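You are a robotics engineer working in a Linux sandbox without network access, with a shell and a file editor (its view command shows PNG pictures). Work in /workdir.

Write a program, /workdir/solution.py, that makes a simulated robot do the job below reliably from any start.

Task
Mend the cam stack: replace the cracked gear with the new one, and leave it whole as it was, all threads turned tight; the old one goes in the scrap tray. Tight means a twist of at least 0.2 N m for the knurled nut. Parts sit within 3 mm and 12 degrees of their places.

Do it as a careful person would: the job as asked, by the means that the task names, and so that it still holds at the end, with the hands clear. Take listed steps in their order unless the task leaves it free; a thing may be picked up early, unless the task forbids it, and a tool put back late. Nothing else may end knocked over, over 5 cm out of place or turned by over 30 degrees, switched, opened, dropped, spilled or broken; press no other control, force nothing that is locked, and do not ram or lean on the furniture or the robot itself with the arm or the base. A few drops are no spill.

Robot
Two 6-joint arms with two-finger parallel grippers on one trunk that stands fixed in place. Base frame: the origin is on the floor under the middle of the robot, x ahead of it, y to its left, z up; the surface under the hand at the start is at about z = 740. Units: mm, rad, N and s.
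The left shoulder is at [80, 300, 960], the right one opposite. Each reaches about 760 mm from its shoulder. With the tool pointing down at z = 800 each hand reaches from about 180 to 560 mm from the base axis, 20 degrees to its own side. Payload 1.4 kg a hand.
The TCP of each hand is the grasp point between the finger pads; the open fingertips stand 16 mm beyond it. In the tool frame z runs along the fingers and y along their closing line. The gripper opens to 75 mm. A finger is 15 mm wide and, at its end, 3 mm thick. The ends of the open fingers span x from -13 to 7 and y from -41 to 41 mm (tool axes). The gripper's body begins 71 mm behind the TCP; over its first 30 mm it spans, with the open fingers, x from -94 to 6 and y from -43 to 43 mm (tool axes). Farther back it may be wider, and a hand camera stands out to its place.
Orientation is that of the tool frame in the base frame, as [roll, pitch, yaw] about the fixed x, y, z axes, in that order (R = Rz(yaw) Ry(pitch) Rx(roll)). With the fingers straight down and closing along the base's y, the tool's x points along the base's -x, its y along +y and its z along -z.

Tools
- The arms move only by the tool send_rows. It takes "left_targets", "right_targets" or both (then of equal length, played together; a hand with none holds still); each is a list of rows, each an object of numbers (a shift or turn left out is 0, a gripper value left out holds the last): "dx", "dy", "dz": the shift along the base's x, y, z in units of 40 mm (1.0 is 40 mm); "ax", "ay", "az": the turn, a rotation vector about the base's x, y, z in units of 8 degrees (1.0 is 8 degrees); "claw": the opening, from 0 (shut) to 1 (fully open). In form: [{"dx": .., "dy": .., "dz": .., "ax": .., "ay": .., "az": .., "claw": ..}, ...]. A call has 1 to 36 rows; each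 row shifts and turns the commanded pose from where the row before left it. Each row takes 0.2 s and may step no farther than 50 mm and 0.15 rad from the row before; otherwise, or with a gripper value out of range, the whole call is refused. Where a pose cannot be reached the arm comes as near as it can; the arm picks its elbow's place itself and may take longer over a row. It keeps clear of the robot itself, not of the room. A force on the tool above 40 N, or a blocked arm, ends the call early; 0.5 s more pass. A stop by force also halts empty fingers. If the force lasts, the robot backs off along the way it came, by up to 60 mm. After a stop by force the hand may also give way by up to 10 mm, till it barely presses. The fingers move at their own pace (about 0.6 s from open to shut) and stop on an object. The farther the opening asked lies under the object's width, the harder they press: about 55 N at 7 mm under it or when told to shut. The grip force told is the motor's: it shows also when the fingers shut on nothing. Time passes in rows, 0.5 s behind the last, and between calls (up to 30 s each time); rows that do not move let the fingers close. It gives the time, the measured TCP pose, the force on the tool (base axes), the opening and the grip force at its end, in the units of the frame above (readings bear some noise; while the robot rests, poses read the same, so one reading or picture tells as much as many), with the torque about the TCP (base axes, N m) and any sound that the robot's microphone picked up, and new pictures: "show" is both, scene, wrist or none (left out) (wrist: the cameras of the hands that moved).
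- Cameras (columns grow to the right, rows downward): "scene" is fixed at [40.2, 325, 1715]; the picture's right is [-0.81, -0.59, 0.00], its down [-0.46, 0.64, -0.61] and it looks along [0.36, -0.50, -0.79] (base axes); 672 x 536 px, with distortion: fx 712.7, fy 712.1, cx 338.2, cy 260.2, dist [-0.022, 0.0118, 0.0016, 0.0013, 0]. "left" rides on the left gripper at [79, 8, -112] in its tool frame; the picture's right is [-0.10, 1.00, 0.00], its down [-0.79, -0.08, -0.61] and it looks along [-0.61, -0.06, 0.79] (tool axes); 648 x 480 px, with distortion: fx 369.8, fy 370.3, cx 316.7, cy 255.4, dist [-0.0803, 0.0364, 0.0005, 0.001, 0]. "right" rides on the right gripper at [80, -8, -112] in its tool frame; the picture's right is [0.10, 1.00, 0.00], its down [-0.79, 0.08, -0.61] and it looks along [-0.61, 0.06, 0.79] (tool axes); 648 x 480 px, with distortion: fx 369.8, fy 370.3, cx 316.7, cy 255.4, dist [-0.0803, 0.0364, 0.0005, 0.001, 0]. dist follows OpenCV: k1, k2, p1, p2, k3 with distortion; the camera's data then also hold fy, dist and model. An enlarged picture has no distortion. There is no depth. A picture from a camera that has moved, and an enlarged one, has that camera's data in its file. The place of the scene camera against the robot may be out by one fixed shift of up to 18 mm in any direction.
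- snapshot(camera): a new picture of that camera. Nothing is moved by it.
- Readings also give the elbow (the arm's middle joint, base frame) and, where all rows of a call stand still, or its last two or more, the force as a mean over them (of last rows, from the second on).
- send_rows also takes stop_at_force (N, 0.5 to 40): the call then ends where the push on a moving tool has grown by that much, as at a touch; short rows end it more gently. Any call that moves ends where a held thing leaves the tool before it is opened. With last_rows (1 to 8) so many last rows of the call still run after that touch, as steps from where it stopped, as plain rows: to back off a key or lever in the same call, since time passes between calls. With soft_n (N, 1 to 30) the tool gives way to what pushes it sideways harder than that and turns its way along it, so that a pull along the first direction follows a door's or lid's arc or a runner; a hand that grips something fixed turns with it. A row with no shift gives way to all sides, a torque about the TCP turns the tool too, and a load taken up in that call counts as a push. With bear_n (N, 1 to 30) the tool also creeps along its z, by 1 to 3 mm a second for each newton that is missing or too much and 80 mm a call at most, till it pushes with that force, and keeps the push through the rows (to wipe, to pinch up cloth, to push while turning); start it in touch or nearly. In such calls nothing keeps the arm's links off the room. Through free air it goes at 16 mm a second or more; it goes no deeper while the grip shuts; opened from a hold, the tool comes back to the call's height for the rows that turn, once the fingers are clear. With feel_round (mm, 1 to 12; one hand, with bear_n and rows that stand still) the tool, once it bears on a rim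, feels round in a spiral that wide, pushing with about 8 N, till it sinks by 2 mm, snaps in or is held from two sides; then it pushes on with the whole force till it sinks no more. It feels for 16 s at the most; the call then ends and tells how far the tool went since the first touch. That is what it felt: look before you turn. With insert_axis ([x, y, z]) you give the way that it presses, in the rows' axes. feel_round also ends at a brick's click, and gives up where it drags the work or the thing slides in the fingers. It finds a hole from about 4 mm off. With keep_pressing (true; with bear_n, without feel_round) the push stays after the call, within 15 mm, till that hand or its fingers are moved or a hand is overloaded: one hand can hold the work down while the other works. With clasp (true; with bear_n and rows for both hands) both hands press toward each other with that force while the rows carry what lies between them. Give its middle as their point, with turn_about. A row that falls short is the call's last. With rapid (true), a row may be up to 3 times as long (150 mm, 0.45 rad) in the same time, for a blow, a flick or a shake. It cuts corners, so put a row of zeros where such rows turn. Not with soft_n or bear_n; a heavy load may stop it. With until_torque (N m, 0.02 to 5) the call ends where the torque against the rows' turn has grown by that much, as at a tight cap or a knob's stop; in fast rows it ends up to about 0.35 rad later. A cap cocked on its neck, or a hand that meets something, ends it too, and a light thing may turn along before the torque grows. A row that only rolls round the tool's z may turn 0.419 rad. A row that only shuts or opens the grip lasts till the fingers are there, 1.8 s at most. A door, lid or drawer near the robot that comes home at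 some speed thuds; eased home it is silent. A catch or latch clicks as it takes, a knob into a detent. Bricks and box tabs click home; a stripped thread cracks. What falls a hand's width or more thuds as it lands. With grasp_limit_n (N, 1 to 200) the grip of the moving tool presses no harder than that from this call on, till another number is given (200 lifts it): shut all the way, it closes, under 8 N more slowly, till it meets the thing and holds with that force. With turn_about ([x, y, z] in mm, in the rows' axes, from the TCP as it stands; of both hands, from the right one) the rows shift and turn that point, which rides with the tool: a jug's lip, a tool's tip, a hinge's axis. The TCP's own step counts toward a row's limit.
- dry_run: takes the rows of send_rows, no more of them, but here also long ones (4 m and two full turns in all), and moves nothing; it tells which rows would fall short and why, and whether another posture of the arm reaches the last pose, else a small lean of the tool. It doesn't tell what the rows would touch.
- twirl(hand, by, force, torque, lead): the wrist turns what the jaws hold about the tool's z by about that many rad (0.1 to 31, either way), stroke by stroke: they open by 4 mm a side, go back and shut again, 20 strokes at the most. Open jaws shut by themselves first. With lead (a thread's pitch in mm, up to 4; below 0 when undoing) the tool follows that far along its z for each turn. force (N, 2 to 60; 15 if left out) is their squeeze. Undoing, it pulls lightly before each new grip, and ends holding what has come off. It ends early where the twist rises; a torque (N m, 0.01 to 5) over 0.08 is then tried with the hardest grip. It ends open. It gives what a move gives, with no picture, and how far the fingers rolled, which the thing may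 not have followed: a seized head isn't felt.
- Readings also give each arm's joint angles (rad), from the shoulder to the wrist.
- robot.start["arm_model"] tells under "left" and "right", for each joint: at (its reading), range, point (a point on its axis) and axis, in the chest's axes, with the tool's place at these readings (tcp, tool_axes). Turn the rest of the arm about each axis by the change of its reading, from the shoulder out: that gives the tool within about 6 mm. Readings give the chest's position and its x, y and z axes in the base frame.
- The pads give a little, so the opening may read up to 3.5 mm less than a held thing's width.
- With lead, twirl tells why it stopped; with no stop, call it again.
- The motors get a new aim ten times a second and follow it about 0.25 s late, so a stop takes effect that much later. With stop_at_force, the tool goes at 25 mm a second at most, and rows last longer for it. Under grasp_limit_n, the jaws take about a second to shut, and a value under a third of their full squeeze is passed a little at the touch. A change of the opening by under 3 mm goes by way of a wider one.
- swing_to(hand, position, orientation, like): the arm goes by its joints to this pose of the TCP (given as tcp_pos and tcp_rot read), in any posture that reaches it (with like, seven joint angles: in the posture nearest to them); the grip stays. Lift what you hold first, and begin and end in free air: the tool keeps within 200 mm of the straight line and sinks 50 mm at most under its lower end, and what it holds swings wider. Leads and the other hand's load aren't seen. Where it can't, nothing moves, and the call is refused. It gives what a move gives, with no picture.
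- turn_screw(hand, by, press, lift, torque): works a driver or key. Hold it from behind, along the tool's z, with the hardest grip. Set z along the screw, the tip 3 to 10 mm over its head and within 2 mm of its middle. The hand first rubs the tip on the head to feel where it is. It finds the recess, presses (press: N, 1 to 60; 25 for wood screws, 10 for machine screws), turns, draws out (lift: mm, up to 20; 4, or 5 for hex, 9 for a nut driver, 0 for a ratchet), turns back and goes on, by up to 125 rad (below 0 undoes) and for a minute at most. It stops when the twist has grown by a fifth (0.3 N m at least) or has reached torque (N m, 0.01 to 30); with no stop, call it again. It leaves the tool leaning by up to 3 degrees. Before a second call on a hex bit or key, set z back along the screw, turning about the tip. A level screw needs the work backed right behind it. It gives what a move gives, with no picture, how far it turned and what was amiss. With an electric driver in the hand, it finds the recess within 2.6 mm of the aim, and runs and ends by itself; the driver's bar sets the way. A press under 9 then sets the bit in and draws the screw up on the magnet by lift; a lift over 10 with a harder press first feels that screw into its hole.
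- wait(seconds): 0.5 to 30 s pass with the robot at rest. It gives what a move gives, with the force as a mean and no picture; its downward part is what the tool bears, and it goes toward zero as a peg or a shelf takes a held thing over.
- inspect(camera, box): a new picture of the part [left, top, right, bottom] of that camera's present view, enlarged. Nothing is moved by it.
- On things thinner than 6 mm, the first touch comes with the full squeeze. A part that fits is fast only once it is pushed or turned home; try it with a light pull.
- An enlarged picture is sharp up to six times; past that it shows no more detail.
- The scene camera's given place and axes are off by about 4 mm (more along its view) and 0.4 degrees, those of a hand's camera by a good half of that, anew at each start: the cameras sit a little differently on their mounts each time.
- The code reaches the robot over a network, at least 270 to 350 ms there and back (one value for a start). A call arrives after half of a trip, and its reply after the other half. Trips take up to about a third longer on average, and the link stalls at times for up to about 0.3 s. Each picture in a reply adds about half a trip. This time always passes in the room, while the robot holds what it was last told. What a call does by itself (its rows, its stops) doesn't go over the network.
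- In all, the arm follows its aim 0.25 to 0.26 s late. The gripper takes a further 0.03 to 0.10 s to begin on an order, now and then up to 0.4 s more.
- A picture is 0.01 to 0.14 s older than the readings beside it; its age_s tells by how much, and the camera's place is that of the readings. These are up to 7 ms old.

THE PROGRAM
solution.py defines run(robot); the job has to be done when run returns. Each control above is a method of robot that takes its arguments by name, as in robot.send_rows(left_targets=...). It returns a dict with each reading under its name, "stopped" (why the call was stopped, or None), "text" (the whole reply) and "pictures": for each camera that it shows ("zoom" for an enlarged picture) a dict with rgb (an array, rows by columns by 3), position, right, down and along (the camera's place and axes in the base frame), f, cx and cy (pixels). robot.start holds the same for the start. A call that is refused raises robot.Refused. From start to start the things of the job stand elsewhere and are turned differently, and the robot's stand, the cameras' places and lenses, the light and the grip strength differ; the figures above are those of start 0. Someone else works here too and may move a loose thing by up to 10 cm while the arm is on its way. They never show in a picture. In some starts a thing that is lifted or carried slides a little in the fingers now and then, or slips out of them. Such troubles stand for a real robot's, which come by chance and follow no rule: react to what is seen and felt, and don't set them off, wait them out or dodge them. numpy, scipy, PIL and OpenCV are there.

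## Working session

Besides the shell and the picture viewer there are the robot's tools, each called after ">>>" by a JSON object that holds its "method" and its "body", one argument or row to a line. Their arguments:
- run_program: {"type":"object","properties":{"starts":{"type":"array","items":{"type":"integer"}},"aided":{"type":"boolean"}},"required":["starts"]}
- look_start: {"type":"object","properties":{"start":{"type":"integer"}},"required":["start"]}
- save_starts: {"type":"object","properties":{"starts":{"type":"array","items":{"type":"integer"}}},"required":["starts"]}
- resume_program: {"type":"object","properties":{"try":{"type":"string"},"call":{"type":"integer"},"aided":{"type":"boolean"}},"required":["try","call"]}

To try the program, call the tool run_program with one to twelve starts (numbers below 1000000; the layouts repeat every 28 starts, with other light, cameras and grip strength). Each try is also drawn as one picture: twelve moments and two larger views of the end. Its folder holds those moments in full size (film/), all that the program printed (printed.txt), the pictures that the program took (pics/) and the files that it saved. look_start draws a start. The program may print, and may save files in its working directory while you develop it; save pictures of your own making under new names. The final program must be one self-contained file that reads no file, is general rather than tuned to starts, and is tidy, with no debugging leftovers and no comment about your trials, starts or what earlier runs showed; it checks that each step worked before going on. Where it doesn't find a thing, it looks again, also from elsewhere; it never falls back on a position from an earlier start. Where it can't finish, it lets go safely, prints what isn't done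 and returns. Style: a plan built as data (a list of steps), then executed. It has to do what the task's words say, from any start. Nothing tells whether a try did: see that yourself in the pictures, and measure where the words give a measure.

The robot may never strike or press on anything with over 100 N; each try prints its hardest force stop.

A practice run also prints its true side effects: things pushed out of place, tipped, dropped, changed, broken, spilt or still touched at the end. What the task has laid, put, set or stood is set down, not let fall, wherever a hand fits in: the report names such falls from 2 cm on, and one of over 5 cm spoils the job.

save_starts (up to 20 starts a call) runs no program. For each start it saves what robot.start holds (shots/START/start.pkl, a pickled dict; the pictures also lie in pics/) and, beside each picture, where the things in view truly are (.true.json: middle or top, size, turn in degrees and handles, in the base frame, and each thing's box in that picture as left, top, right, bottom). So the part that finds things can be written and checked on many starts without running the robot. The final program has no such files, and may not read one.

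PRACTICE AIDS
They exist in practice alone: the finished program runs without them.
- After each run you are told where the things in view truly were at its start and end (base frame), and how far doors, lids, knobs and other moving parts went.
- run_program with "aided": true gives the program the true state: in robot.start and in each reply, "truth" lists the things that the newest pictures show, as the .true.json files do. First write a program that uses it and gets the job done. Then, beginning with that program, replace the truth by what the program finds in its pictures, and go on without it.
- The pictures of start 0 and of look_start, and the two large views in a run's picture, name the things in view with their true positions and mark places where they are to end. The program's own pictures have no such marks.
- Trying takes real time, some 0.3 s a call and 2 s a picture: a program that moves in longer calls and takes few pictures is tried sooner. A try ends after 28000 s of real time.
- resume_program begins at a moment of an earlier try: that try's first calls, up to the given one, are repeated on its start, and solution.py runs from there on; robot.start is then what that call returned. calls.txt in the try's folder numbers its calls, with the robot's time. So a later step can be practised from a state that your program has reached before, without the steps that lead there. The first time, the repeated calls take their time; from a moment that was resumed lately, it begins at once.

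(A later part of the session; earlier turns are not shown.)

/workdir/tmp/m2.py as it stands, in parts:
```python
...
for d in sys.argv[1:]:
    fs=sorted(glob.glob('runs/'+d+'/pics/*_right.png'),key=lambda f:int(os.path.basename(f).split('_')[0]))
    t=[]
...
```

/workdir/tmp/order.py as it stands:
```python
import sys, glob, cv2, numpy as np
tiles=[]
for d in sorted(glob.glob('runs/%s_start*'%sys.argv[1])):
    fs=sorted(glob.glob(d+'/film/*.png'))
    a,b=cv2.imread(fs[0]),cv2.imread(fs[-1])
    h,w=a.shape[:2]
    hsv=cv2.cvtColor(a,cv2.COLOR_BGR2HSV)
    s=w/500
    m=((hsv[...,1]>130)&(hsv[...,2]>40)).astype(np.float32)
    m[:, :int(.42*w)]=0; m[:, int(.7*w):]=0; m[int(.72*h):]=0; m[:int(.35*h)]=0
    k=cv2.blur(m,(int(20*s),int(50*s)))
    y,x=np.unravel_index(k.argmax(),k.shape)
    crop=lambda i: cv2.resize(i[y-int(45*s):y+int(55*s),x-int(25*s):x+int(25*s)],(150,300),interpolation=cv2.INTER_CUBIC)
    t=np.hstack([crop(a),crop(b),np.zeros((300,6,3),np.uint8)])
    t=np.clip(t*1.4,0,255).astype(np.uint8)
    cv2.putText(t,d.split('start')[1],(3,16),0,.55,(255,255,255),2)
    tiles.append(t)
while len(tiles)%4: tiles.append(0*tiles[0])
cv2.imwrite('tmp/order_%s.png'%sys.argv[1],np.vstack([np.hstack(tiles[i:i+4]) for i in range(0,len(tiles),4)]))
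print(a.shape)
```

View /workdir/tmp/m2.png

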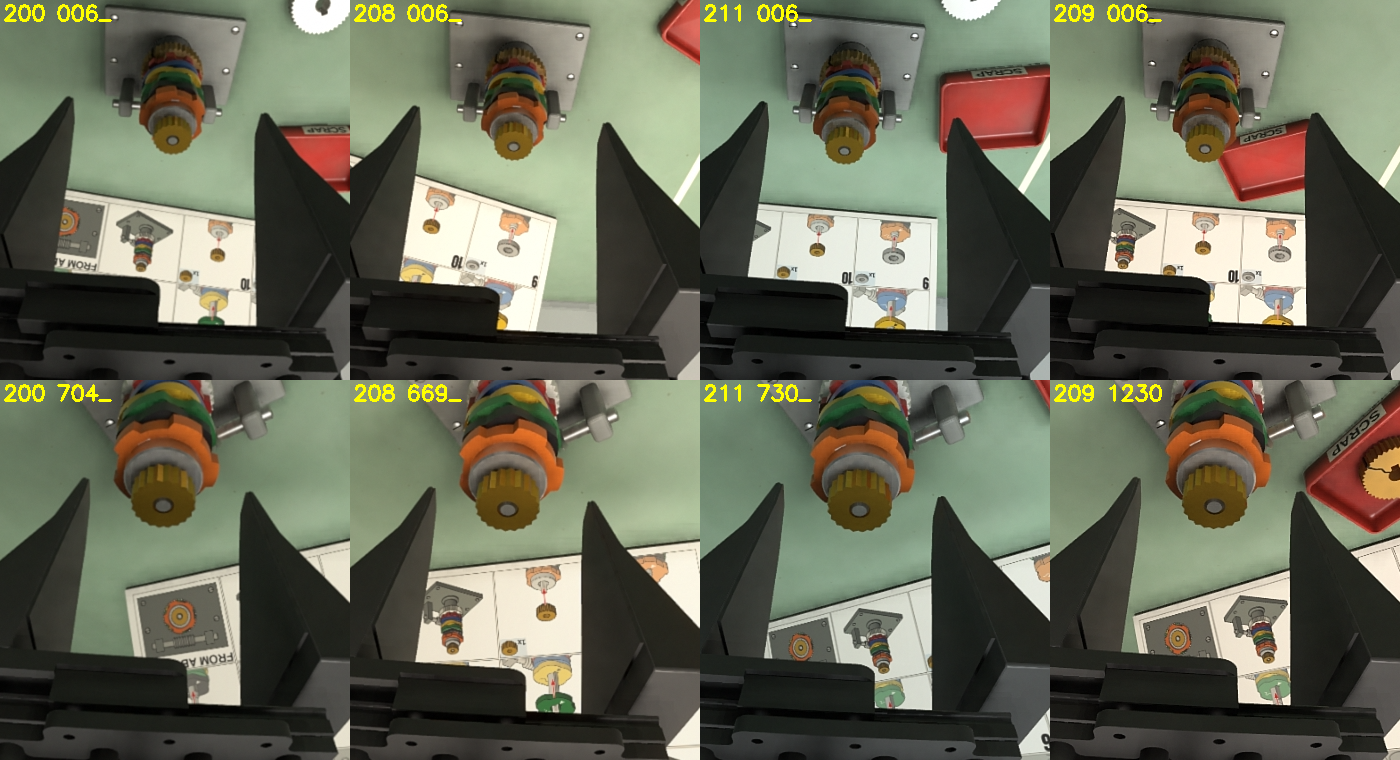

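>>> {"method": "run_program", "body": {
  "starts": [212,213,214,215,216,217,218,219,220,221,222,223]
}}

```text
start 212: the program ran to its end; ended at 1263 s after 776 calls; force stops 0; side effects: none; picture: runs/036_start212/film.png
truly, at the start (base frame, mm): new gear middle [408.0, 110.0, 748.0], turned 171.0 degrees; pattern cam middle [464.0, -80.0, 795.0], turned -90.0 degrees; pattern cam middle [464.0, -81.0, 805.0], turned -90.0 degrees; pattern cam middle [464.0, -80.0, 815.0], turned -90.0 degrees; pattern cam middle [464.0, -80.0, 825.0], turned -90.0 degrees; pattern cam middle [464.0, -80.0, 835.0], turned -90.0 degrees; pattern cam middle [464.0, -81.0, 845.0], turned -90.0 degrees; pressure plate middle [464.0, -80.0, 854.0], turned -90.0 degrees; knurled nut middle [464.0, -80.0, 865.0], turned -90.0 degrees; cracked gear middle [464.0, -80.0, 782.0], turned -90.0 degrees; scrap top [559.0, 43.0, 744.0], turned -107.0 degrees; top end bell middle [449.0, 300.0, 764.0], turned -90.0 degrees; thick washer middle [419.0, 193.0, 744.0], turned -90.0 degrees; thick washer middle [474.0, 193.0, 744.0], turned -90.0 degrees; thumb nut middle [549.0, 300.0, 747.0], turned -90.0 degrees; brush cartridge middle [549.0, 240.0, 750.0], turned -90.0 degrees
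truly, at the end (base frame, mm): new gear middle [464.0, -80.0, 782.0], turned -90.0 degrees; pattern cam middle [464.0, -81.0, 795.0], turned -90.0 degrees; pattern cam middle [464.0, -82.0, 805.0], turned -90.0 degrees; pattern cam middle [464.0, -80.0, 815.0], turned -90.0 degrees; pattern cam middle [464.0, -80.0, 825.0], turned -90.0 degrees; pattern cam middle [464.0, -80.0, 835.0], turned -90.0 degrees; pattern cam middle [464.0, -81.0, 845.0], turned -90.0 degrees; pressure plate middle [464.0, -80.0, 854.0], turned 13.0 degrees; knurled nut middle [464.0, -80.0, 865.0], turned -103.0 degrees; cracked gear middle [561.0, 42.0, 752.0], turned -89.0 degrees; scrap top [559.0, 43.0, 744.0], turned -107.0 degrees; top end bell middle [449.0, 300.0, 764.0], turned -90.0 degrees; thick washer middle [419.0, 193.0, 744.0], turned -90.0 degrees; thick washer middle [474.0, 193.0, 744.0], turned -90.0 degrees; scrap tray middle [559.0, 43.0, 751.0], turned -107.0 degrees; thumb nut middle [549.0, 360.0, 747.0], turned -90.0 degrees
set cam 3 aside: the yellow cam slipped from the fingers
fit cam 6: the fingers came to the wrong height on the orange cam
fit the pressure plate: the fingers came to the wrong height on the pressure plate
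fit the pressure plate: the pressure plate slipped from the fingers
fit the pressure plate: the fingers came to the wrong height on the pressure plate
fit the pressure plate: the fingers missed the pressure plate
fit the pressure plate: the fingers came to the wrong height on the pressure plate
fit the pressure plate: the fingers missed the pressure plate
put the nut on: the knurled nut slipped from the fingers
The cam stack is mended.

start 213: the program ran to its end; ended at 1129 s after 685 calls; force stops 0; side effects: none; picture: runs/036_start213/film.png
truly, at the start (base frame, mm): new gear middle [541.0, -148.0, 748.0], turned 40.0 degrees; pattern cam middle [464.0, -80.0, 795.0], turned -90.0 degrees; pattern cam middle [464.0, -81.0, 805.0], turned -90.0 degrees; pattern cam middle [464.0, -80.0, 815.0], turned -90.0 degrees; pattern cam middle [464.0, -80.0, 825.0], turned -90.0 degrees; pattern cam middle [464.0, -80.0, 835.0], turned -90.0 degrees; pattern cam middle [464.0, -81.0, 845.0], turned -90.0 degrees; pressure plate middle [464.0, -80.0, 854.0], turned -90.0 degrees; knurled nut middle [464.0, -80.0, 865.0], turned -90.0 degrees; cracked gear middle [464.0, -80.0, 782.0], turned -90.0 degrees; scrap top [479.0, 96.0, 744.0], turned -173.0 degrees; top end bell middle [449.0, 300.0, 764.0], turned -90.0 degrees; thick washer middle [419.0, 193.0, 744.0], turned -90.0 degrees; thick washer middle [474.0, 193.0, 744.0], turned -90.0 degrees; thumb nut middle [549.0, 300.0, 747.0], turned -90.0 degrees; brush cartridge middle [549.0, 240.0, 750.0], turned -90.0 degrees
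truly, at the end (base frame, mm): new gear middle [464.0, -79.0, 782.0], turned -90.0 degrees; pattern cam middle [464.0, -81.0, 795.0], turned -90.0 degrees; pattern cam middle [464.0, -81.0, 805.0], turned -90.0 degrees; pattern cam middle [465.0, -80.0, 815.0], turned -91.0 degrees; pattern cam middle [464.0, -80.0, 825.0], turned -90.0 degrees; pattern cam middle [464.0, -79.0, 835.0], turned -90.0 degrees; pattern cam middle [464.0, -81.0, 845.0], turned -90.0 degrees; pressure plate middle [464.0, -80.0, 854.0], turned -77.0 degrees; knurled nut middle [464.0, -80.0, 865.0], turned -66.0 degrees; cracked gear middle [481.0, 97.0, 752.0], turned -88.0 degrees; scrap top [479.0, 96.0, 744.0], turned -173.0 degrees; top end bell middle [449.0, 300.0, 764.0], turned -90.0 degrees; thick washer middle [419.0, 193.0, 744.0], turned -90.0 degrees; scrap tray middle [479.0, 96.0, 751.0], turned -173.0 degrees; thick washer middle [474.0, 193.0, 744.0], turned -90.0 degrees; thumb nut middle [549.0, 360.0, 747.0], turned -90.0 degrees
The cam stack is mended.

start 214: the program ran to its end; ended at 991 s after 596 calls; force stops 0; side effects: none; picture: runs/036_start214/film.png
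truly, at the start (base frame, mm): new gear middle [448.0, -305.0, 748.0], turned 161.0 degrees; pattern cam middle [464.0, -180.0, 795.0], turned -90.0 degrees; pattern cam middle [464.0, -181.0, 805.0], turned -90.0 degrees; pattern cam middle [464.0, -180.0, 815.0], turned -90.0 degrees; pattern cam middle [464.0, -180.0, 825.0], turned -90.0 degrees; pattern cam middle [464.0, -180.0, 835.0], turned -90.0 degrees; pattern cam middle [464.0, -181.0, 845.0], turned -90.0 degrees; pressure plate middle [464.0, -180.0, 854.0], turned -90.0 degrees; knurled nut middle [464.0, -180.0, 865.0], turned -90.0 degrees; cracked gear middle [464.0, -180.0, 782.0], turned -90.0 degrees; scrap top [568.0, -23.0, 744.0], turned -97.0 degrees; top end bell middle [449.0, 200.0, 764.0], turned -90.0 degrees; studded end bell middle [424.0, 515.0, 800.0], turned -90.0 degrees; thick washer middle [419.0, 93.0, 744.0], turned -90.0 degrees; thumb nut middle [549.0, 260.0, 747.0], turned -90.0 degrees; thumb nut middle [549.0, 200.0, 747.0], turned -90.0 degrees
truly, at the end (base frame, mm): new gear middle [464.0, -180.0, 782.0], turned -90.0 degrees; pattern cam middle [464.0, -181.0, 795.0], turned -90.0 degrees; pattern cam middle [464.0, -181.0, 805.0], turned -91.0 degrees; pattern cam middle [464.0, -180.0, 815.0], turned -90.0 degrees; pattern cam middle [464.0, -180.0, 825.0], turned -91.0 degrees; pattern cam middle [464.0, -180.0, 835.0], turned -91.0 degrees; pattern cam middle [464.0, -181.0, 845.0], turned -91.0 degrees; pressure plate middle [464.0, -180.0, 854.0], turned -80.0 degrees; knurled nut middle [464.0, -180.0, 865.0], turned -101.0 degrees; cracked gear middle [569.0, -24.0, 752.0], turned -89.0 degrees; scrap top [568.0, -23.0, 744.0], turned -97.0 degrees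; top end bell middle [449.0, 200.0, 764.0], turned -90.0 degrees; studded end bell middle [424.0, 515.0, 800.0], turned -90.0 degrees; thumb nut middle [549.0, 260.0, 747.0], turned -90.0 degrees; scrap tray middle [568.0, -23.0, 751.0], turned -97.0 degrees; belt pulley middle [574.0, 330.0, 748.0], turned -90.0 degrees
The cam stack is mended.

start 215: the program ran to its end; ended at 2435 s after 1562 calls; force stops 0; side effects: none; picture: runs/036_start215/film.png
truly, at the start (base frame, mm): new gear middle [437.0, 25.0, 748.0], turned -55.0 degrees; pattern cam middle [514.0, -180.0, 795.0], turned -90.0 degrees; pattern cam middle [514.0, -181.0, 805.0], turned -90.0 degrees; pattern cam middle [514.0, -180.0, 815.0], turned -90.0 degrees; pattern cam middle [514.0, -180.0, 825.0], turned -90.0 degrees; pattern cam middle [514.0, -180.0, 835.0], turned -90.0 degrees; pattern cam middle [514.0, -181.0, 845.0], turned -90.0 degrees; pressure plate middle [514.0, -180.0, 854.0], turned -90.0 degrees; knurled nut middle [514.0, -180.0, 865.0], turned -90.0 degrees; cracked gear middle [514.0, -180.0, 782.0], turned -90.0 degrees; scrap top [583.0, 3.0, 744.0], turned -86.0 degrees; top end bell middle [499.0, 200.0, 764.0], turned -90.0 degrees; studded end bell middle [474.0, 515.0, 800.0], turned -90.0 degrees; thick washer middle [469.0, 93.0, 744.0], turned -90.0 degrees; thumb nut middle [599.0, 260.0, 747.0], turned -90.0 degrees; thick washer middle [524.0, 93.0, 744.0], turned -90.0 degrees
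truly, at the end (base frame, mm): new gear middle [514.0, -180.0, 782.0], turned -91.0 degrees; pattern cam middle [514.0, -181.0, 795.0], turned -90.0 degrees; pattern cam middle [514.0, -182.0, 805.0], turned -90.0 degrees; pattern cam middle [514.0, -180.0, 815.0], turned -89.0 degrees; pattern cam middle [514.0, -180.0, 825.0], turned -90.0 degrees; pattern cam middle [514.0, -180.0, 835.0], turned -90.0 degrees; pattern cam middle [514.0, -181.0, 845.0], turned -90.0 degrees; pressure plate middle [514.0, -180.0, 854.0], turned -87.0 degrees; knurled nut middle [514.0, -180.0, 865.0], turned -138.0 degrees; cracked gear middle [586.0, 2.0, 752.0], turned -88.0 degrees; scrap top [583.0, 3.0, 744.0], turned -86.0 degrees; top end bell middle [499.0, 200.0, 764.0], turned -90.0 degrees; studded end bell middle [474.0, 515.0, 800.0], turned -90.0 degrees; scrap tray middle [583.0, 3.0, 751.0], turned -86.0 degrees; thick washer middle [469.0, 93.0, 744.0], turned -90.0 degrees; thumb nut middle [599.0, 260.0, 747.0], turned -90.0 degrees
set cam 6 aside: the fingers came to the wrong height on the orange cam
set cam 5 aside: the fingers came to the wrong height on the black cam
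set cam 5 aside: the fingers came to the wrong height on the black cam
set cam 5 aside: the fingers came to the wrong height on the black cam
set cam 4 aside: the fingers came to the wrong height on the green cam
set cam 4 aside: the fingers came to the wrong height on the green cam
set cam 4 aside: the fingers came to the wrong height on the green cam
set cam 4 aside: the fingers came to the wrong height on the green cam
set cam 3 aside: the fingers came to the wrong height on the yellow cam
set cam 3 aside: the fingers came to the wrong height on the yellow cam
set cam 2 aside: the fingers came to the wrong height on the blue cam
set cam 2 aside: the fingers came to the wrong height on the blue cam
set cam 2 aside: the fingers came to the wrong height on the blue cam
set cam 2 aside: the fingers came to the wrong height on the blue cam
The cams were dragged askew, so the stack is built anew.
set cam 5 aside: the fingers came to the wrong height on the black cam
set cam 5 aside: the fingers came to the wrong height on the black cam
set cam 4 aside: the fingers came to the wrong height on the green cam
The cam stack is mended.

start 216: the program ran to its end; ended at 974 s after 606 calls; force stops 0; side effects: none; picture: runs/036_start216/film.png
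truly, at the start (base frame, mm): new gear middle [432.0, 106.0, 748.0], turned -1.0 degrees; pattern cam middle [464.0, -80.0, 795.0], turned -90.0 degrees; pattern cam middle [464.0, -81.0, 805.0], turned -90.0 degrees; pattern cam middle [464.0, -80.0, 815.0], turned -90.0 degrees; pattern cam middle [464.0, -80.0, 825.0], turned -90.0 degrees; pattern cam middle [464.0, -80.0, 835.0], turned -90.0 degrees; pattern cam middle [464.0, -81.0, 845.0], turned -90.0 degrees; pressure plate middle [464.0, -80.0, 854.0], turned -90.0 degrees; knurled nut middle [464.0, -80.0, 865.0], turned -90.0 degrees; cracked gear middle [464.0, -80.0, 782.0], turned -90.0 degrees; scrap top [348.0, -114.0, 744.0], turned -88.0 degrees; scrap tray middle [348.0, -114.0, 751.0], turned -88.0 degrees; top end bell middle [449.0, 300.0, 764.0], turned -90.0 degrees; thick washer middle [419.0, 193.0, 744.0], turned -90.0 degrees; thick washer middle [474.0, 193.0, 744.0], turned -90.0 degrees; thumb nut middle [549.0, 300.0, 747.0], turned -90.0 degrees
truly, at the end (base frame, mm): new gear middle [464.0, -80.0, 782.0], turned -91.0 degrees; pattern cam middle [465.0, -80.0, 795.0], turned -90.0 degrees; pattern cam middle [465.0, -81.0, 805.0], turned -91.0 degrees; pattern cam middle [464.0, -80.0, 815.0], turned -90.0 degrees; pattern cam middle [464.0, -80.0, 825.0], turned -90.0 degrees; pattern cam middle [464.0, -80.0, 835.0], turned -90.0 degrees; pattern cam middle [464.0, -81.0, 845.0], turned -90.0 degrees; pressure plate middle [464.0, -80.0, 854.0], turned -84.0 degrees; knurled nut middle [464.0, -80.0, 865.0], turned -113.0 degrees; cracked gear middle [348.0, -114.0, 752.0], turned -89.0 degrees; scrap top [348.0, -114.0, 744.0], turned -88.0 degrees; scrap tray middle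 [348.0, -114.0, 751.0], turned -88.0 degrees; top end bell middle [449.0, 300.0, 764.0], turned -90.0 degrees; thick washer middle [419.0, 193.0, 744.0], turned -90.0 degrees; thick washer middle [474.0, 193.0, 744.0], turned -90.0 degrees; thumb nut middle [549.0, 360.0, 747.0], turned -90.0 degrees
set cam 6 aside: the fingers came to the wrong height on the orange cam
The cam stack is mended.

start 217: the program ran to its end; ended at 1106 s after 680 calls; force stops 0; side effects: none; picture: runs/036_start217/film.png
truly, at the start (base frame, mm): new gear middle [449.0, 26.0, 748.0], turned -45.0 degrees; pattern cam middle [464.0, -80.0, 795.0], turned -90.0 degrees; pattern cam middle [464.0, -81.0, 805.0], turned -90.0 degrees; pattern cam middle [464.0, -80.0, 815.0], turned -90.0 degrees; pattern cam middle [464.0, -80.0, 825.0], turned -90.0 degrees; pattern cam middle [464.0, -80.0, 835.0], turned -90.0 degrees; pattern cam middle [464.0, -81.0, 845.0], turned -90.0 degrees; pressure plate middle [464.0, -80.0, 854.0], turned -90.0 degrees; knurled nut middle [464.0, -80.0, 865.0], turned -90.0 degrees; cracked gear middle [464.0, -80.0, 782.0], turned -90.0 degrees; scrap top [570.0, 70.0, 744.0], turned -88.0 degrees; top end bell middle [449.0, 300.0, 764.0], turned -90.0 degrees; thick washer middle [419.0, 193.0, 744.0], turned -90.0 degrees; thick washer middle [474.0, 193.0, 744.0], turned -90.0 degrees; thumb nut middle [549.0, 300.0, 747.0], turned -90.0 degrees; brush cartridge middle [549.0, 240.0, 750.0], turned -90.0 degrees
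truly, at the end (base frame, mm): new gear middle [464.0, -80.0, 782.0], turned -90.0 degrees; pattern cam middle [464.0, -80.0, 795.0], turned -90.0 degrees; pattern cam middle [464.0, -81.0, 805.0], turned -90.0 degrees; pattern cam middle [464.0, -79.0, 815.0], turned -90.0 degrees; pattern cam middle [464.0, -80.0, 825.0], turned -90.0 degrees; pattern cam middle [464.0, -80.0, 835.0], turned -90.0 degrees; pattern cam middle [465.0, -81.0, 845.0], turned -94.0 degrees; pressure plate middle [464.0, -80.0, 854.0], turned 22.0 degrees; knurled nut middle [464.0, -80.0, 865.0], turned -106.0 degrees; cracked gear middle [571.0, 67.0, 752.0], turned -72.0 degrees; scrap top [570.0, 70.0, 744.0], turned -88.0 degrees; top end bell middle [449.0, 300.0, 764.0], turned -90.0 degrees; thick washer middle [419.0, 193.0, 744.0], turned -90.0 degrees; thick washer middle [474.0, 193.0, 744.0], turned -90.0 degrees; thumb nut middle [549.0, 360.0, 747.0], turned -90.0 degrees; thumb nut middle [549.0, 300.0, 747.0], turned -90.0 degrees
set the pressure plate aside: the pressure plate slipped from the fingers
The cam stack is mended.

start 218: the program ran to its end; ended at 1017 s after 652 calls; force stops 0; side effects: none; picture: runs/036_start218/film.png
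truly, at the start (base frame, mm): new gear middle [599.0, -154.0, 748.0], turned 32.0 degrees; pattern cam middle [464.0, -180.0, 795.0], turned -90.0 degrees; pattern cam middle [464.0, -181.0, 805.0], turned -90.0 degrees; pattern cam middle [464.0, -180.0, 815.0], turned -90.0 degrees; pattern cam middle [464.0, -180.0, 825.0], turned -90.0 degrees; pattern cam middle [464.0, -180.0, 835.0], turned -90.0 degrees; pattern cam middle [464.0, -181.0, 845.0], turned -90.0 degrees; pressure plate middle [464.0, -180.0, 854.0], turned -90.0 degrees; knurled nut middle [464.0, -180.0, 865.0], turned -90.0 degrees; cracked gear middle [464.0, -180.0, 782.0], turned -90.0 degrees; scrap top [502.0, -13.0, 744.0], turned 57.0 degrees; top end bell middle [449.0, 200.0, 764.0], turned -90.0 degrees; studded end bell middle [424.0, 515.0, 800.0], turned -90.0 degrees; thick washer middle [419.0, 93.0, 744.0], turned -90.0 degrees; thumb nut middle [549.0, 260.0, 747.0], turned -90.0 degrees; thumb nut middle [549.0, 200.0, 747.0], turned -90.0 degrees
truly, at the end (base frame, mm): new gear middle [464.0, -180.0, 782.0], turned -90.0 degrees; pattern cam middle [464.0, -180.0, 795.0], turned -90.0 degrees; pattern cam middle [464.0, -181.0, 805.0], turned -90.0 degrees; pattern cam middle [464.0, -180.0, 815.0], turned -90.0 degrees; pattern cam middle [464.0, -179.0, 825.0], turned -90.0 degrees; pattern cam middle [464.0, -180.0, 835.0], turned -90.0 degrees; pattern cam middle [465.0, -181.0, 845.0], turned -90.0 degrees; pressure plate middle [464.0, -179.0, 854.0], turned -87.0 degrees; knurled nut middle [464.0, -180.0, 865.0], turned -95.0 degrees; cracked gear middle [504.0, -16.0, 752.0], turned -104.0 degrees; scrap top [502.0, -13.0, 744.0], turned 57.0 degrees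; top end bell middle [449.0, 200.0, 764.0], turned -90.0 degrees; studded end bell middle [424.0, 515.0, 800.0], turned -90.0 degrees; scrap tray middle [502.0, -13.0, 751.0], turned 57.0 degrees; thumb nut middle [549.0, 260.0, 747.0], turned -90.0 degrees; belt pulley middle [574.0, 330.0, 748.0], turned -90.0 degrees
The cam stack is mended.

start 219: the program ran to its end; ended at 1024 s after 595 calls; force stops 0; side effects: none; picture: runs/036_start219/film.png
truly, at the start (base frame, mm): new gear middle [383.0, 73.0, 748.0], turned 137.0 degrees; pattern cam middle [464.0, -80.0, 795.0], turned -90.0 degrees; pattern cam middle [464.0, -81.0, 805.0], turned -90.0 degrees; pattern cam middle [464.0, -80.0, 815.0], turned -90.0 degrees; pattern cam middle [464.0, -80.0, 825.0], turned -90.0 degrees; pattern cam middle [464.0, -80.0, 835.0], turned -90.0 degrees; pattern cam middle [464.0, -81.0, 845.0], turned -90.0 degrees; pressure plate middle [464.0, -80.0, 854.0], turned -90.0 degrees; knurled nut middle [464.0, -80.0, 865.0], turned -90.0 degrees; cracked gear middle [464.0, -80.0, 782.0], turned -90.0 degrees; scrap top [538.0, 77.0, 744.0], turned -101.0 degrees; top end bell middle [449.0, 300.0, 764.0], turned -90.0 degrees; thick washer middle [419.0, 193.0, 744.0], turned -90.0 degrees; thick washer middle [474.0, 193.0, 744.0], turned -90.0 degrees; thumb nut middle [549.0, 300.0, 747.0], turned -90.0 degrees; brush cartridge middle [549.0, 240.0, 750.0], turned -90.0 degrees
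truly, at the end (base frame, mm): new gear middle [464.0, -80.0, 782.0], turned -90.0 degrees; pattern cam middle [464.0, -80.0, 795.0], turned -90.0 degrees; pattern cam middle [464.0, -82.0, 805.0], turned -90.0 degrees; pattern cam middle [464.0, -80.0, 815.0], turned -90.0 degrees; pattern cam middle [464.0, -80.0, 825.0], turned -90.0 degrees; pattern cam middle [464.0, -80.0, 835.0], turned -91.0 degrees; pattern cam middle [464.0, -81.0, 845.0], turned -90.0 degrees; pressure plate middle [464.0, -79.0, 854.0], turned -78.0 degrees; knurled nut middle [464.0, -80.0, 865.0], turned -114.0 degrees; cracked gear middle [540.0, 74.0, 752.0], turned -74.0 degrees; scrap top [538.0, 77.0, 744.0], turned -101.0 degrees; top end bell middle [449.0, 300.0, 764.0], turned -90.0 degrees; thick washer middle [419.0, 193.0, 744.0], turned -90.0 degrees; thick washer middle [474.0, 193.0, 744.0], turned -90.0 degrees; scrap tray middle [538.0, 77.0, 751.0], turned -101.0 degrees; thumb nut middle [549.0, 360.0, 747.0], turned -90.0 degrees
The cam stack is mended.

start 220: the program ran to its end; ended at 982 s after 601 calls; force stops 0; side effects: none; picture: runs/036_start220/film.png
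truly, at the start (base frame, mm): new gear middle [372.0, -95.0, 748.0], turned 99.0 degrees; pattern cam middle [464.0, -80.0, 795.0], turned -90.0 degrees; pattern cam middle [464.0, -81.0, 805.0], turned -90.0 degrees; pattern cam middle [464.0, -80.0, 815.0], turned -90.0 degrees; pattern cam middle [464.0, -80.0, 825.0], turned -90.0 degrees; pattern cam middle [464.0, -80.0, 835.0], turned -90.0 degrees; pattern cam middle [464.0, -81.0, 845.0], turned -90.0 degrees; pressure plate middle [464.0, -80.0, 854.0], turned -90.0 degrees; knurled nut middle [464.0, -80.0, 865.0], turned -90.0 degrees; cracked gear middle [464.0, -80.0, 782.0], turned -90.0 degrees; scrap top [489.0, 87.0, 744.0], turned -100.0 degrees; top end bell middle [449.0, 300.0, 764.0], turned -90.0 degrees; thick washer middle [419.0, 193.0, 744.0], turned -90.0 degrees; thick washer middle [474.0, 193.0, 744.0], turned -90.0 degrees; thumb nut middle [549.0, 300.0, 747.0], turned -90.0 degrees; brush cartridge middle [549.0, 240.0, 750.0], turned -90.0 degrees
truly, at the end (base frame, mm): new gear middle [464.0, -80.0, 782.0], turned -93.0 degrees; pattern cam middle [465.0, -80.0, 795.0], turned -90.0 degrees; pattern cam middle [464.0, -82.0, 805.0], turned -90.0 degrees; pattern cam middle [465.0, -80.0, 815.0], turned -90.0 degrees; pattern cam middle [465.0, -80.0, 825.0], turned -90.0 degrees; pattern cam middle [465.0, -80.0, 835.0], turned -90.0 degrees; pattern cam middle [465.0, -81.0, 845.0], turned -90.0 degrees; pressure plate middle [464.0, -80.0, 854.0], turned -77.0 degrees; knurled nut middle [464.0, -80.0, 865.0], turned -115.0 degrees; cracked gear middle [492.0, 87.0, 752.0], turned -89.0 degrees; scrap top [489.0, 87.0, 744.0], turned -100.0 degrees; top end bell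 middle [449.0, 300.0, 764.0], turned -90.0 degrees; thick washer middle [419.0, 193.0, 744.0], turned -90.0 degrees; scrap tray middle [489.0, 87.0, 751.0], turned -100.0 degrees; thick washer middle [474.0, 193.0, 744.0], turned -90.0 degrees; thumb nut middle [549.0, 360.0, 747.0], turned -90.0 degrees
The cam stack is mended.

start 221: the program ran to its end; ended at 1181 s after 707 calls; force stops 0; side effects: none; picture: runs/036_start221/film.png
truly, at the start (base frame, mm): new gear middle [371.0, 101.0, 748.0], turned 43.0 degrees; pattern cam middle [464.0, -80.0, 795.0], turned -90.0 degrees; pattern cam middle [464.0, -81.0, 805.0], turned -90.0 degrees; pattern cam middle [464.0, -80.0, 815.0], turned -90.0 degrees; pattern cam middle [464.0, -80.0, 825.0], turned -90.0 degrees; pattern cam middle [464.0, -80.0, 835.0], turned -90.0 degrees; pattern cam middle [464.0, -81.0, 845.0], turned -90.0 degrees; pressure plate middle [464.0, -80.0, 854.0], turned -90.0 degrees; knurled nut middle [464.0, -80.0, 865.0], turned -90.0 degrees; cracked gear middle [464.0, -80.0, 782.0], turned -90.0 degrees; scrap top [557.0, 36.0, 744.0], turned -60.0 degrees; thick washer middle [419.0, 193.0, 744.0], turned -90.0 degrees; thick washer middle [474.0, 193.0, 744.0], turned -90.0 degrees; top end bell middle [449.0, 300.0, 764.0], turned -90.0 degrees; brush cartridge middle [549.0, 185.0, 750.0], turned -90.0 degrees; scrap tray middle [557.0, 36.0, 751.0], turned -60.0 degrees
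truly, at the end (base frame, mm): new gear middle [464.0, -80.0, 782.0], turned -89.0 degrees; pattern cam middle [464.0, -80.0, 795.0], turned -89.0 degrees; pattern cam middle [464.0, -81.0, 805.0], turned -89.0 degrees; pattern cam middle [464.0, -80.0, 815.0], turned -89.0 degrees; pattern cam middle [464.0, -80.0, 825.0], turned -89.0 degrees; pattern cam middle [464.0, -79.0, 835.0], turned -90.0 degrees; pattern cam middle [464.0, -81.0, 845.0], turned -89.0 degrees; pressure plate middle [464.0, -80.0, 854.0], turned -79.0 degrees; knurled nut middle [464.0, -80.0, 865.0], turned -167.0 degrees; cracked gear middle [560.0, 38.0, 752.0], turned -89.0 degrees; scrap top [557.0, 36.0, 744.0], turned -60.0 degrees; top end bell middle [449.0, 300.0, 764.0], turned -90.0 degrees; thick washer middle [419.0, 193.0, 744.0], turned -90.0 degrees; scrap tray middle [557.0, 36.0, 751.0], turned -60.0 degrees; thick washer middle [474.0, 193.0, 744.0], turned -90.0 degrees; thumb nut middle [549.0, 360.0, 747.0], turned -90.0 degrees
set cam 4 aside: the green cam slipped from the fingers
put the nut on: the knurled nut slipped from the fingers
The cam stack is mended.

start 222: the program ran to its end; ended at 3781 s after 2778 calls; force stops 0; side effects: none; picture: runs/036_start222/film.png
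truly, at the start (base frame, mm): new gear middle [311.0, 22.0, 748.0], turned 58.0 degrees; pattern cam middle [464.0, -80.0, 795.0], turned -90.0 degrees; pattern cam middle [464.0, -81.0, 805.0], turned -90.0 degrees; pattern cam middle [464.0, -80.0, 815.0], turned -90.0 degrees; pattern cam middle [464.0, -80.0, 825.0], turned -90.0 degrees; pattern cam middle [464.0, -80.0, 835.0], turned -90.0 degrees; pattern cam middle [464.0, -81.0, 845.0], turned -90.0 degrees; pressure plate middle [464.0, -80.0, 854.0], turned -90.0 degrees; knurled nut middle [464.0, -80.0, 865.0], turned -90.0 degrees; cracked gear middle [464.0, -80.0, 782.0], turned -90.0 degrees; scrap top [509.0, 75.0, 744.0], turned -88.0 degrees; top end bell middle [449.0, 300.0, 764.0], turned -90.0 degrees; thick washer middle [419.0, 193.0, 744.0], turned -90.0 degrees; thick washer middle [474.0, 193.0, 744.0], turned -90.0 degrees; thumb nut middle [549.0, 300.0, 747.0], turned -90.0 degrees; brush cartridge middle [549.0, 240.0, 750.0], turned -90.0 degrees
truly, at the end (base frame, mm): new gear middle [464.0, -80.0, 782.0], turned -89.0 degrees; pattern cam middle [464.0, -80.0, 795.0], turned -90.0 degrees; pattern cam middle [464.0, -81.0, 805.0], turned -90.0 degrees; pattern cam middle [464.0, -80.0, 815.0], turned -90.0 degrees; pattern cam middle [464.0, -80.0, 825.0], turned -90.0 degrees; pattern cam middle [464.0, -80.0, 835.0], turned -90.0 degrees; pattern cam middle [415.0, -241.0, 745.0], turned 126.0 degrees; pressure plate middle [344.0, -172.0, 744.0], turned -107.0 degrees; knurled nut middle [396.0, -191.0, 747.0], turned -81.0 degrees; cracked gear middle [512.0, 75.0, 752.0], turned -89.0 degrees; scrap top [509.0, 75.0, 744.0], turned -88.0 degrees; top end bell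 middle [449.0, 300.0, 764.0], turned -90.0 degrees; thick washer middle [419.0, 193.0, 744.0], turned -90.0 degrees; scrap tray middle [509.0, 75.0, 751.0], turned -88.0 degrees; thick washer middle [474.0, 193.0, 744.0], turned -90.0 degrees; thumb nut middle [549.0, 360.0, 747.0], turned -90.0 degrees
The cams were dragged askew, so the stack is built anew.
set cam 6 aside: the fingers came to the wrong height on the orange cam
set cam 6 aside: the orange cam slipped from the fingers
fit cam 6: the orange cam does not go onto the shaft
fit cam 6: the orange cam does not go onto the shaft
fit cam 6: the orange cam does not go onto the shaft
fit cam 6: the orange cam does not go onto the shaft
fit cam 6: the orange cam does not go onto the shaft
fit cam 6: the orange cam does not go onto the shaft
fit cam 6: the orange cam does not go onto the shaft
fit cam 6: the orange cam does not go onto the shaft
Not done: fit cam 6; fit the pressure plate; put the nut on; tighten the nut; check the stack

start 223: the program ran to its end; ended at 1121 s after 728 calls; force stops 0; side effects: none; picture: runs/036_start223/film.png
truly, at the start (base frame, mm): new gear middle [417.0, -6.0, 748.0], turned 169.0 degrees; pattern cam middle [464.0, -130.0, 795.0], turned -90.0 degrees; pattern cam middle [464.0, -131.0, 805.0], turned -90.0 degrees; pattern cam middle [464.0, -130.0, 815.0], turned -90.0 degrees; pattern cam middle [464.0, -130.0, 825.0], turned -90.0 degrees; pattern cam middle [464.0, -130.0, 835.0], turned -90.0 degrees; pattern cam middle [464.0, -131.0, 845.0], turned -90.0 degrees; pressure plate middle [464.0, -130.0, 854.0], turned -90.0 degrees; knurled nut middle [464.0, -130.0, 865.0], turned -90.0 degrees; cracked gear middle [464.0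, -130.0, 782.0], turned -90.0 degrees; scrap top [603.0, -73.0, 744.0], turned 90.0 degrees; top end bell middle [449.0, 250.0, 764.0], turned -90.0 degrees; thick washer middle [419.0, 143.0, 744.0], turned -90.0 degrees; thick washer middle [474.0, 143.0, 744.0], turned -90.0 degrees; thumb nut middle [549.0, 310.0, 747.0], turned -90.0 degrees; thumb nut middle [549.0, 250.0, 747.0], turned -90.0 degrees
truly, at the end (base frame, mm): new gear middle [464.0, -130.0, 782.0], turned -90.0 degrees; pattern cam middle [464.0, -130.0, 795.0], turned -90.0 degrees; pattern cam middle [464.0, -132.0, 805.0], turned -90.0 degrees; pattern cam middle [464.0, -130.0, 815.0], turned -90.0 degrees; pattern cam middle [464.0, -130.0, 825.0], turned -90.0 degrees; pattern cam middle [464.0, -130.0, 835.0], turned -90.0 degrees; pattern cam middle [464.0, -131.0, 845.0], turned -90.0 degrees; pressure plate middle [464.0, -130.0, 854.0], turned -79.0 degrees; knurled nut middle [464.0, -130.0, 865.0], turned -102.0 degrees; cracked gear middle [606.0, -74.0, 752.0], turned -104.0 degrees; scrap top [603.0, -73.0, 744.0], turned 90.0 degrees; top end bell middle [449.0, 250.0, 764.0], turned -90.0 degrees; thick washer middle [419.0, 143.0, 744.0], turned -90.0 degrees; scrap tray middle [603.0, -73.0, 751.0], turned 90.0 degrees; thumb nut middle [549.0, 310.0, 747.0], turned -90.0 degrees; studded end bell middle [424.0, 565.0, 800.0], turned -90.0 degrees
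fit the new gear: the new gear slipped from the fingers
The cam stack is mended.
```

```bash
cd /workdir && python3 tmp/order.py 036; ls runs/036_start222/pics | wc -l; head -5 runs/036_start222/calls.txt; cat runs/036_start222/pics/006_right.json | head -40; ls runs/036_start222/pics/*_right.png | sed 's/.*\///; s/_right.png//' | sort -n | tr '\n' ' ' | cut -c1-2600
```

```text
(400, 640, 3)
1074
1 2.7 s send_rows
2 3.1 s snapshot
3 5.7 s send_rows
4 6.9 s send_rows
5 7.2 s snapshot
{"position": [298.1, -79.9, 1063.6], "right": [-0.1695, 0.9855, -0.0092], "down": [0.7131, 0.1291, 0.689], "along": [0.6802, 0.1102, -0.7246], "f": 369.8, "cx": 316.7, "cy": 255.4, "fy": 370.3, "dist": [-0.0803, 0.0364, 0.0005, 0.001, 0], "model": "radial", "age_s": 0.032}000 002 006 010 014 018 019 023 024 028 033 040 047 053 059 065 072 079 088 098 109 116 120 125 129 137 141 149 154 160 164 167 171 179 183 187 191 198 201 205 209 215 219 223 227 234 237 241 246 253 258 262 266 274 277 282 286 290 299 304 307 310 315 320 324 332 335 338 342 345 352 355 358 362 367 372 377 389 392 396 399 404 410 415 424 427 432 435 440 445 453 457 460 463 466 475 479 486 489 494 499 507 512 516 519 523 528 533 536 542 547 552 558 565 570 578 621 666 719 744 746 754 761 765 770 774 779 785 791 797 805 813 822 828 833 838 842 849 853 857 862 865 870 874 879 882 886 889 896 899 902 906 912 915 918 926 932 935 938 942 948 951 957 961 968 971 974 978 984 987 991 994 999 1003 1011 1014 1018 1022 1026 1031 1034 1041 1044 1048 1051 1056 1065 1068 1072 1075 1080 1087 1090 1094 1097 1102 1107 1112 1124 1127 1130 1133 1137 1141 1144 1149 1154 1158 1163 1168 1173 1180 1184 1189 1194 1199 1206 1211 1216 1221 1226 1233 1237 1242 1247 1252 1259 1263 1268 1273 1278 1285 1289 1295 1300 1305 1312 1316 1321 1326 1331 1339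 1346 1351 1354 1357 1362 1367 1372 1377 1382 1387 1392 1398 1402 1407 1412 1417 1424 1428 1433 1438 1443 1450 1454 1459 1464 1470 1477 1478 1481 1485 1490 1495 1500 1507 1511 1516 1521 1526 1534 1540 1545 1551 1554 1559 1563 1569 1573 1578 1583 1588 1595 1599 1604 1609 1614 1621 1625 1630 1635 1640 1647 1651 1656 1661 1667 1674 1678 1683 1688 1693 1700 1704 1709 1714 1719 1726 1730 1735 1740 1745 1753 1759 1764 1769 1772 1775 1782 1786 1791 1796 1801 1808 1812 1817 1822 1827 1833 1837 1842 1847 1852 1859 1863 1868 1873 1878 1886 1890 1895 1900 1905 1912 1916 1921 1926 1931 1938 1942 1947 1952 1957 1968 1975 1980 1984 1987 1992 2000 2004 2009 2014 2019 2026 2030 2035 2040 2045 2052 2056 2061 2066 2071 2078 2082 2087 2092 2097 2104 2108 2113 2118 2124 2131 2135 2140 2145 2150 2157 2161 2166 2171 2176 2187 2194 2199 2204 2207 2212 2217 2222 2232 2236 2241 2247 2252 2259 2263 2268 2273 2278 2285 2289 2294 2299 2304 2311 2315 2320 2325 2330 2337 2341 2346 2351 2356 2363 2367 2372 2377 2382 2390 2394 2399 2404 2409 2417 2424 2429 2433 2436 2440 2445 2450 2455 2459 2464 2469 2474 2481 2485 2490 2495 2500 2507 2511 2516 2521 2526 2534 2538 2543 2548 2553 2556 2560 2565 2570 2575 2582 2586 2591 2596 2601 2608 2612 2617 2622 2627 2635 2642 2647 2650 2653 2658 2661 2664 2669 2673 2678 2684 2689 2692 2696 2701 2706 2711 2718 2722 2727 2732 2737 2744 2748 2753 2758 2763 2770 2774 2779 2784 2789 2796 2800 2805 2810 2815 2822 2826 2831 2836 2841 2850 2856 
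```

View /workdir/runs/036_start222/film.png

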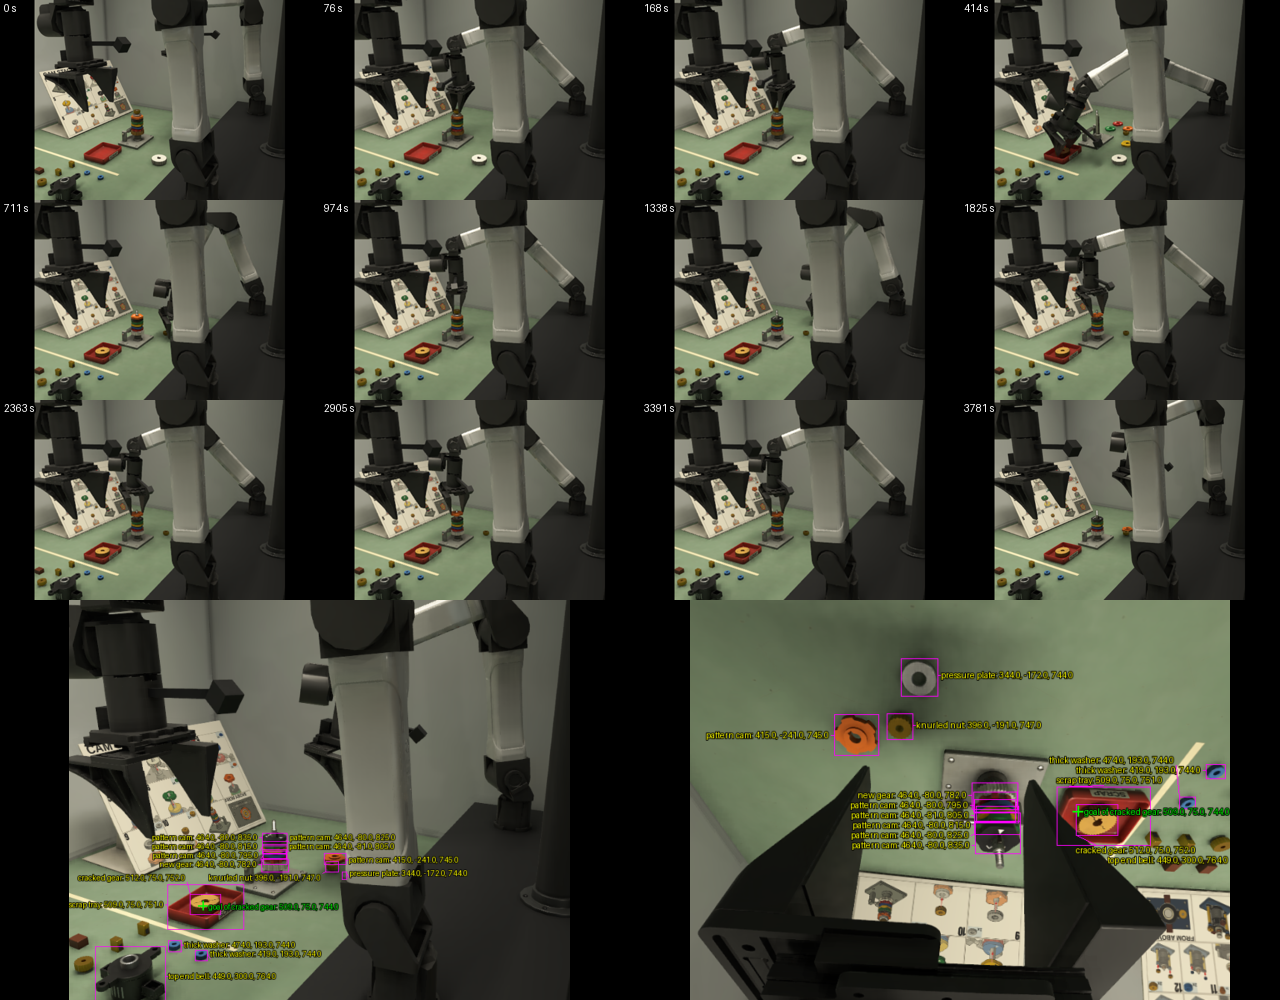

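View /workdir/tmp/order_036.png

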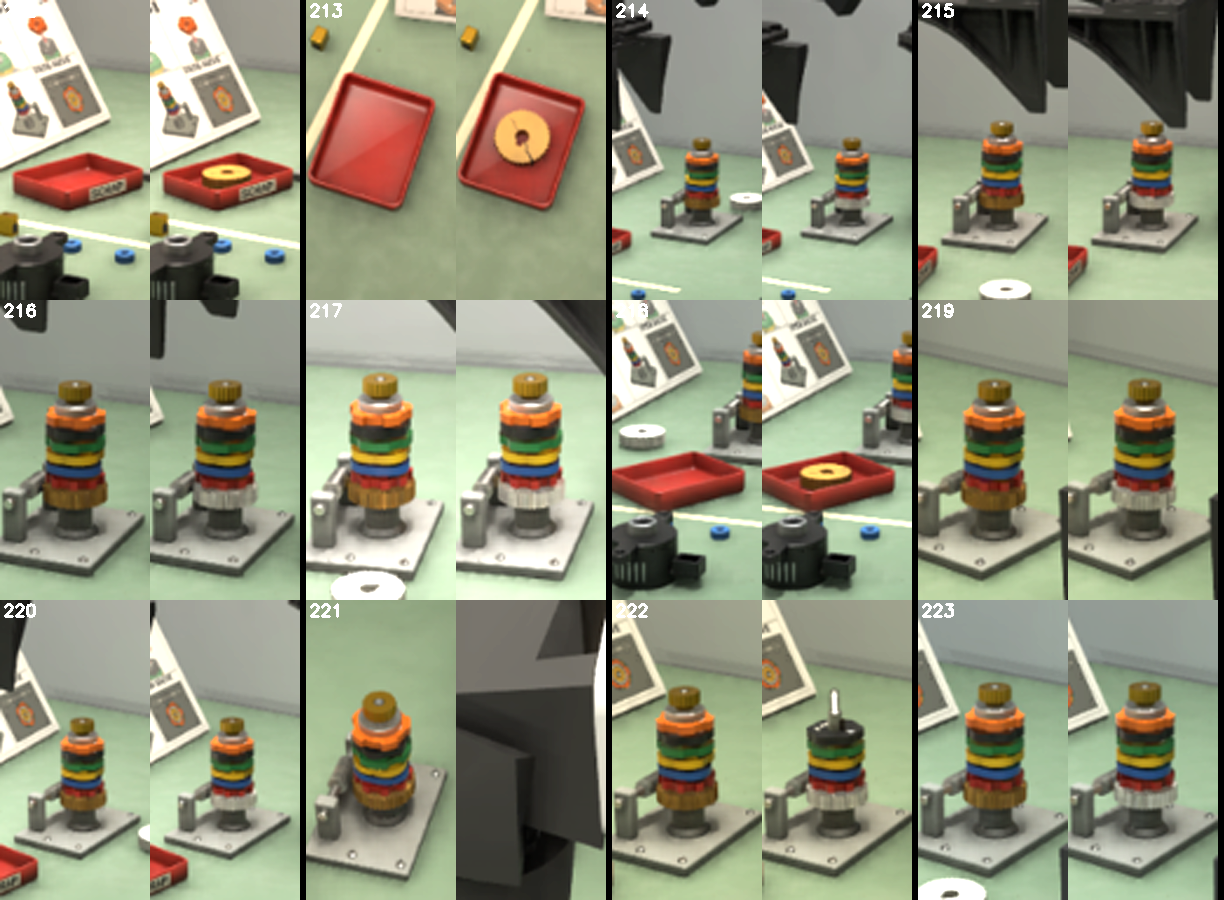

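```bash
cd /workdir && cat > tmp/m3.py <<'EOF'
import sys, glob, cv2, numpy as np, os
# m3.py cols run:idx ...
cols=int(sys.argv[1]); t=[]
for a in sys.argv[2:]:
    d,k=a.split(':')
    i=cv2.imread('runs/%s/pics/%03d_right.png'%(d,int(k)))[20:380,160:480].copy(); cv2.putText(i,d[-3:]+' '+k,(3,20),0,.7,(0,255,255),2); t.append(i)
while len(t)%cols: t.append(0*t[0])
cv2.imwrite('tmp/m3.png',np.vstack([np.hstack(t[i:i+cols]) for i in range(0,len(t),cols)]))
EOF
r=036_start222; python3 tmp/m3.py 5 $r:570 $r:578 $r:621 $r:666 $r:719 $r:744 $r:746 $r:862 $r:865 $r:870 $r:874 $r:879 $r:882 $r:886 $r:1137
for r in 035_start209 036_start215; do ls runs/$r/pics/*_right.png | sed 's/.*\///; s/_right.png//' | sort -n | awk '{if($1-p>20) printf "[%d-%d] ", p, $1; p=$1} END{print ""}'; done; for d in runs/035_* runs/036_*; do echo -n "$d "; ls $d/pics/*_right.png | sed 's/.*\///; s/_right.png//' | sort -n | awk '{if($1-p>14) printf "[%d] ", $1-p; p=$1} END{print ""}'; done
```

```text
[559-602] [602-656] [656-683] [1119-1161] [1161-1203] [1203-1230] 
[807-849] [849-888] [888-940] [940-966] [1514-1550] [1550-1590] [1590-1632] 
runs/035_start200 [40] [41] [38] 
runs/035_start201 [41] [41] [37] 
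runs/035_start202 [43] [30] 
runs/035_start203 [41] [36] 
runs/035_start204 [15] [42] [42] [33] 
runs/035_start205 [41] [36] 
runs/035_start206 [43] [42] [28] 
runs/035_start207 [42] [42] [28] 
runs/035_start208 [44] [37] 
runs/035_start209 [43] [54] [27] [42] [42] [27] 
runs/035_start210 [43] [43] [30] 
runs/035_start211 [37] [44] 
runs/036_start212 [42] [35] 
runs/036_start213 [42] [41] [30] 
runs/036_start214 [41] [37] 
runs/036_start215 [42] [39] [52] [26] [36] [40] [42] 
runs/036_start216 [41] [38] 
runs/036_start217 [16] [43] [41] [36] 
runs/036_start218 [42] [42] [37] 
runs/036_start219 [44] [38] 
runs/036_start220 [44] [37] 
runs/036_start221 [42] [41] [34] 
runs/036_start222 [43] [45] [53] [25] 
runs/036_start223 [45] [41] [36] 
```

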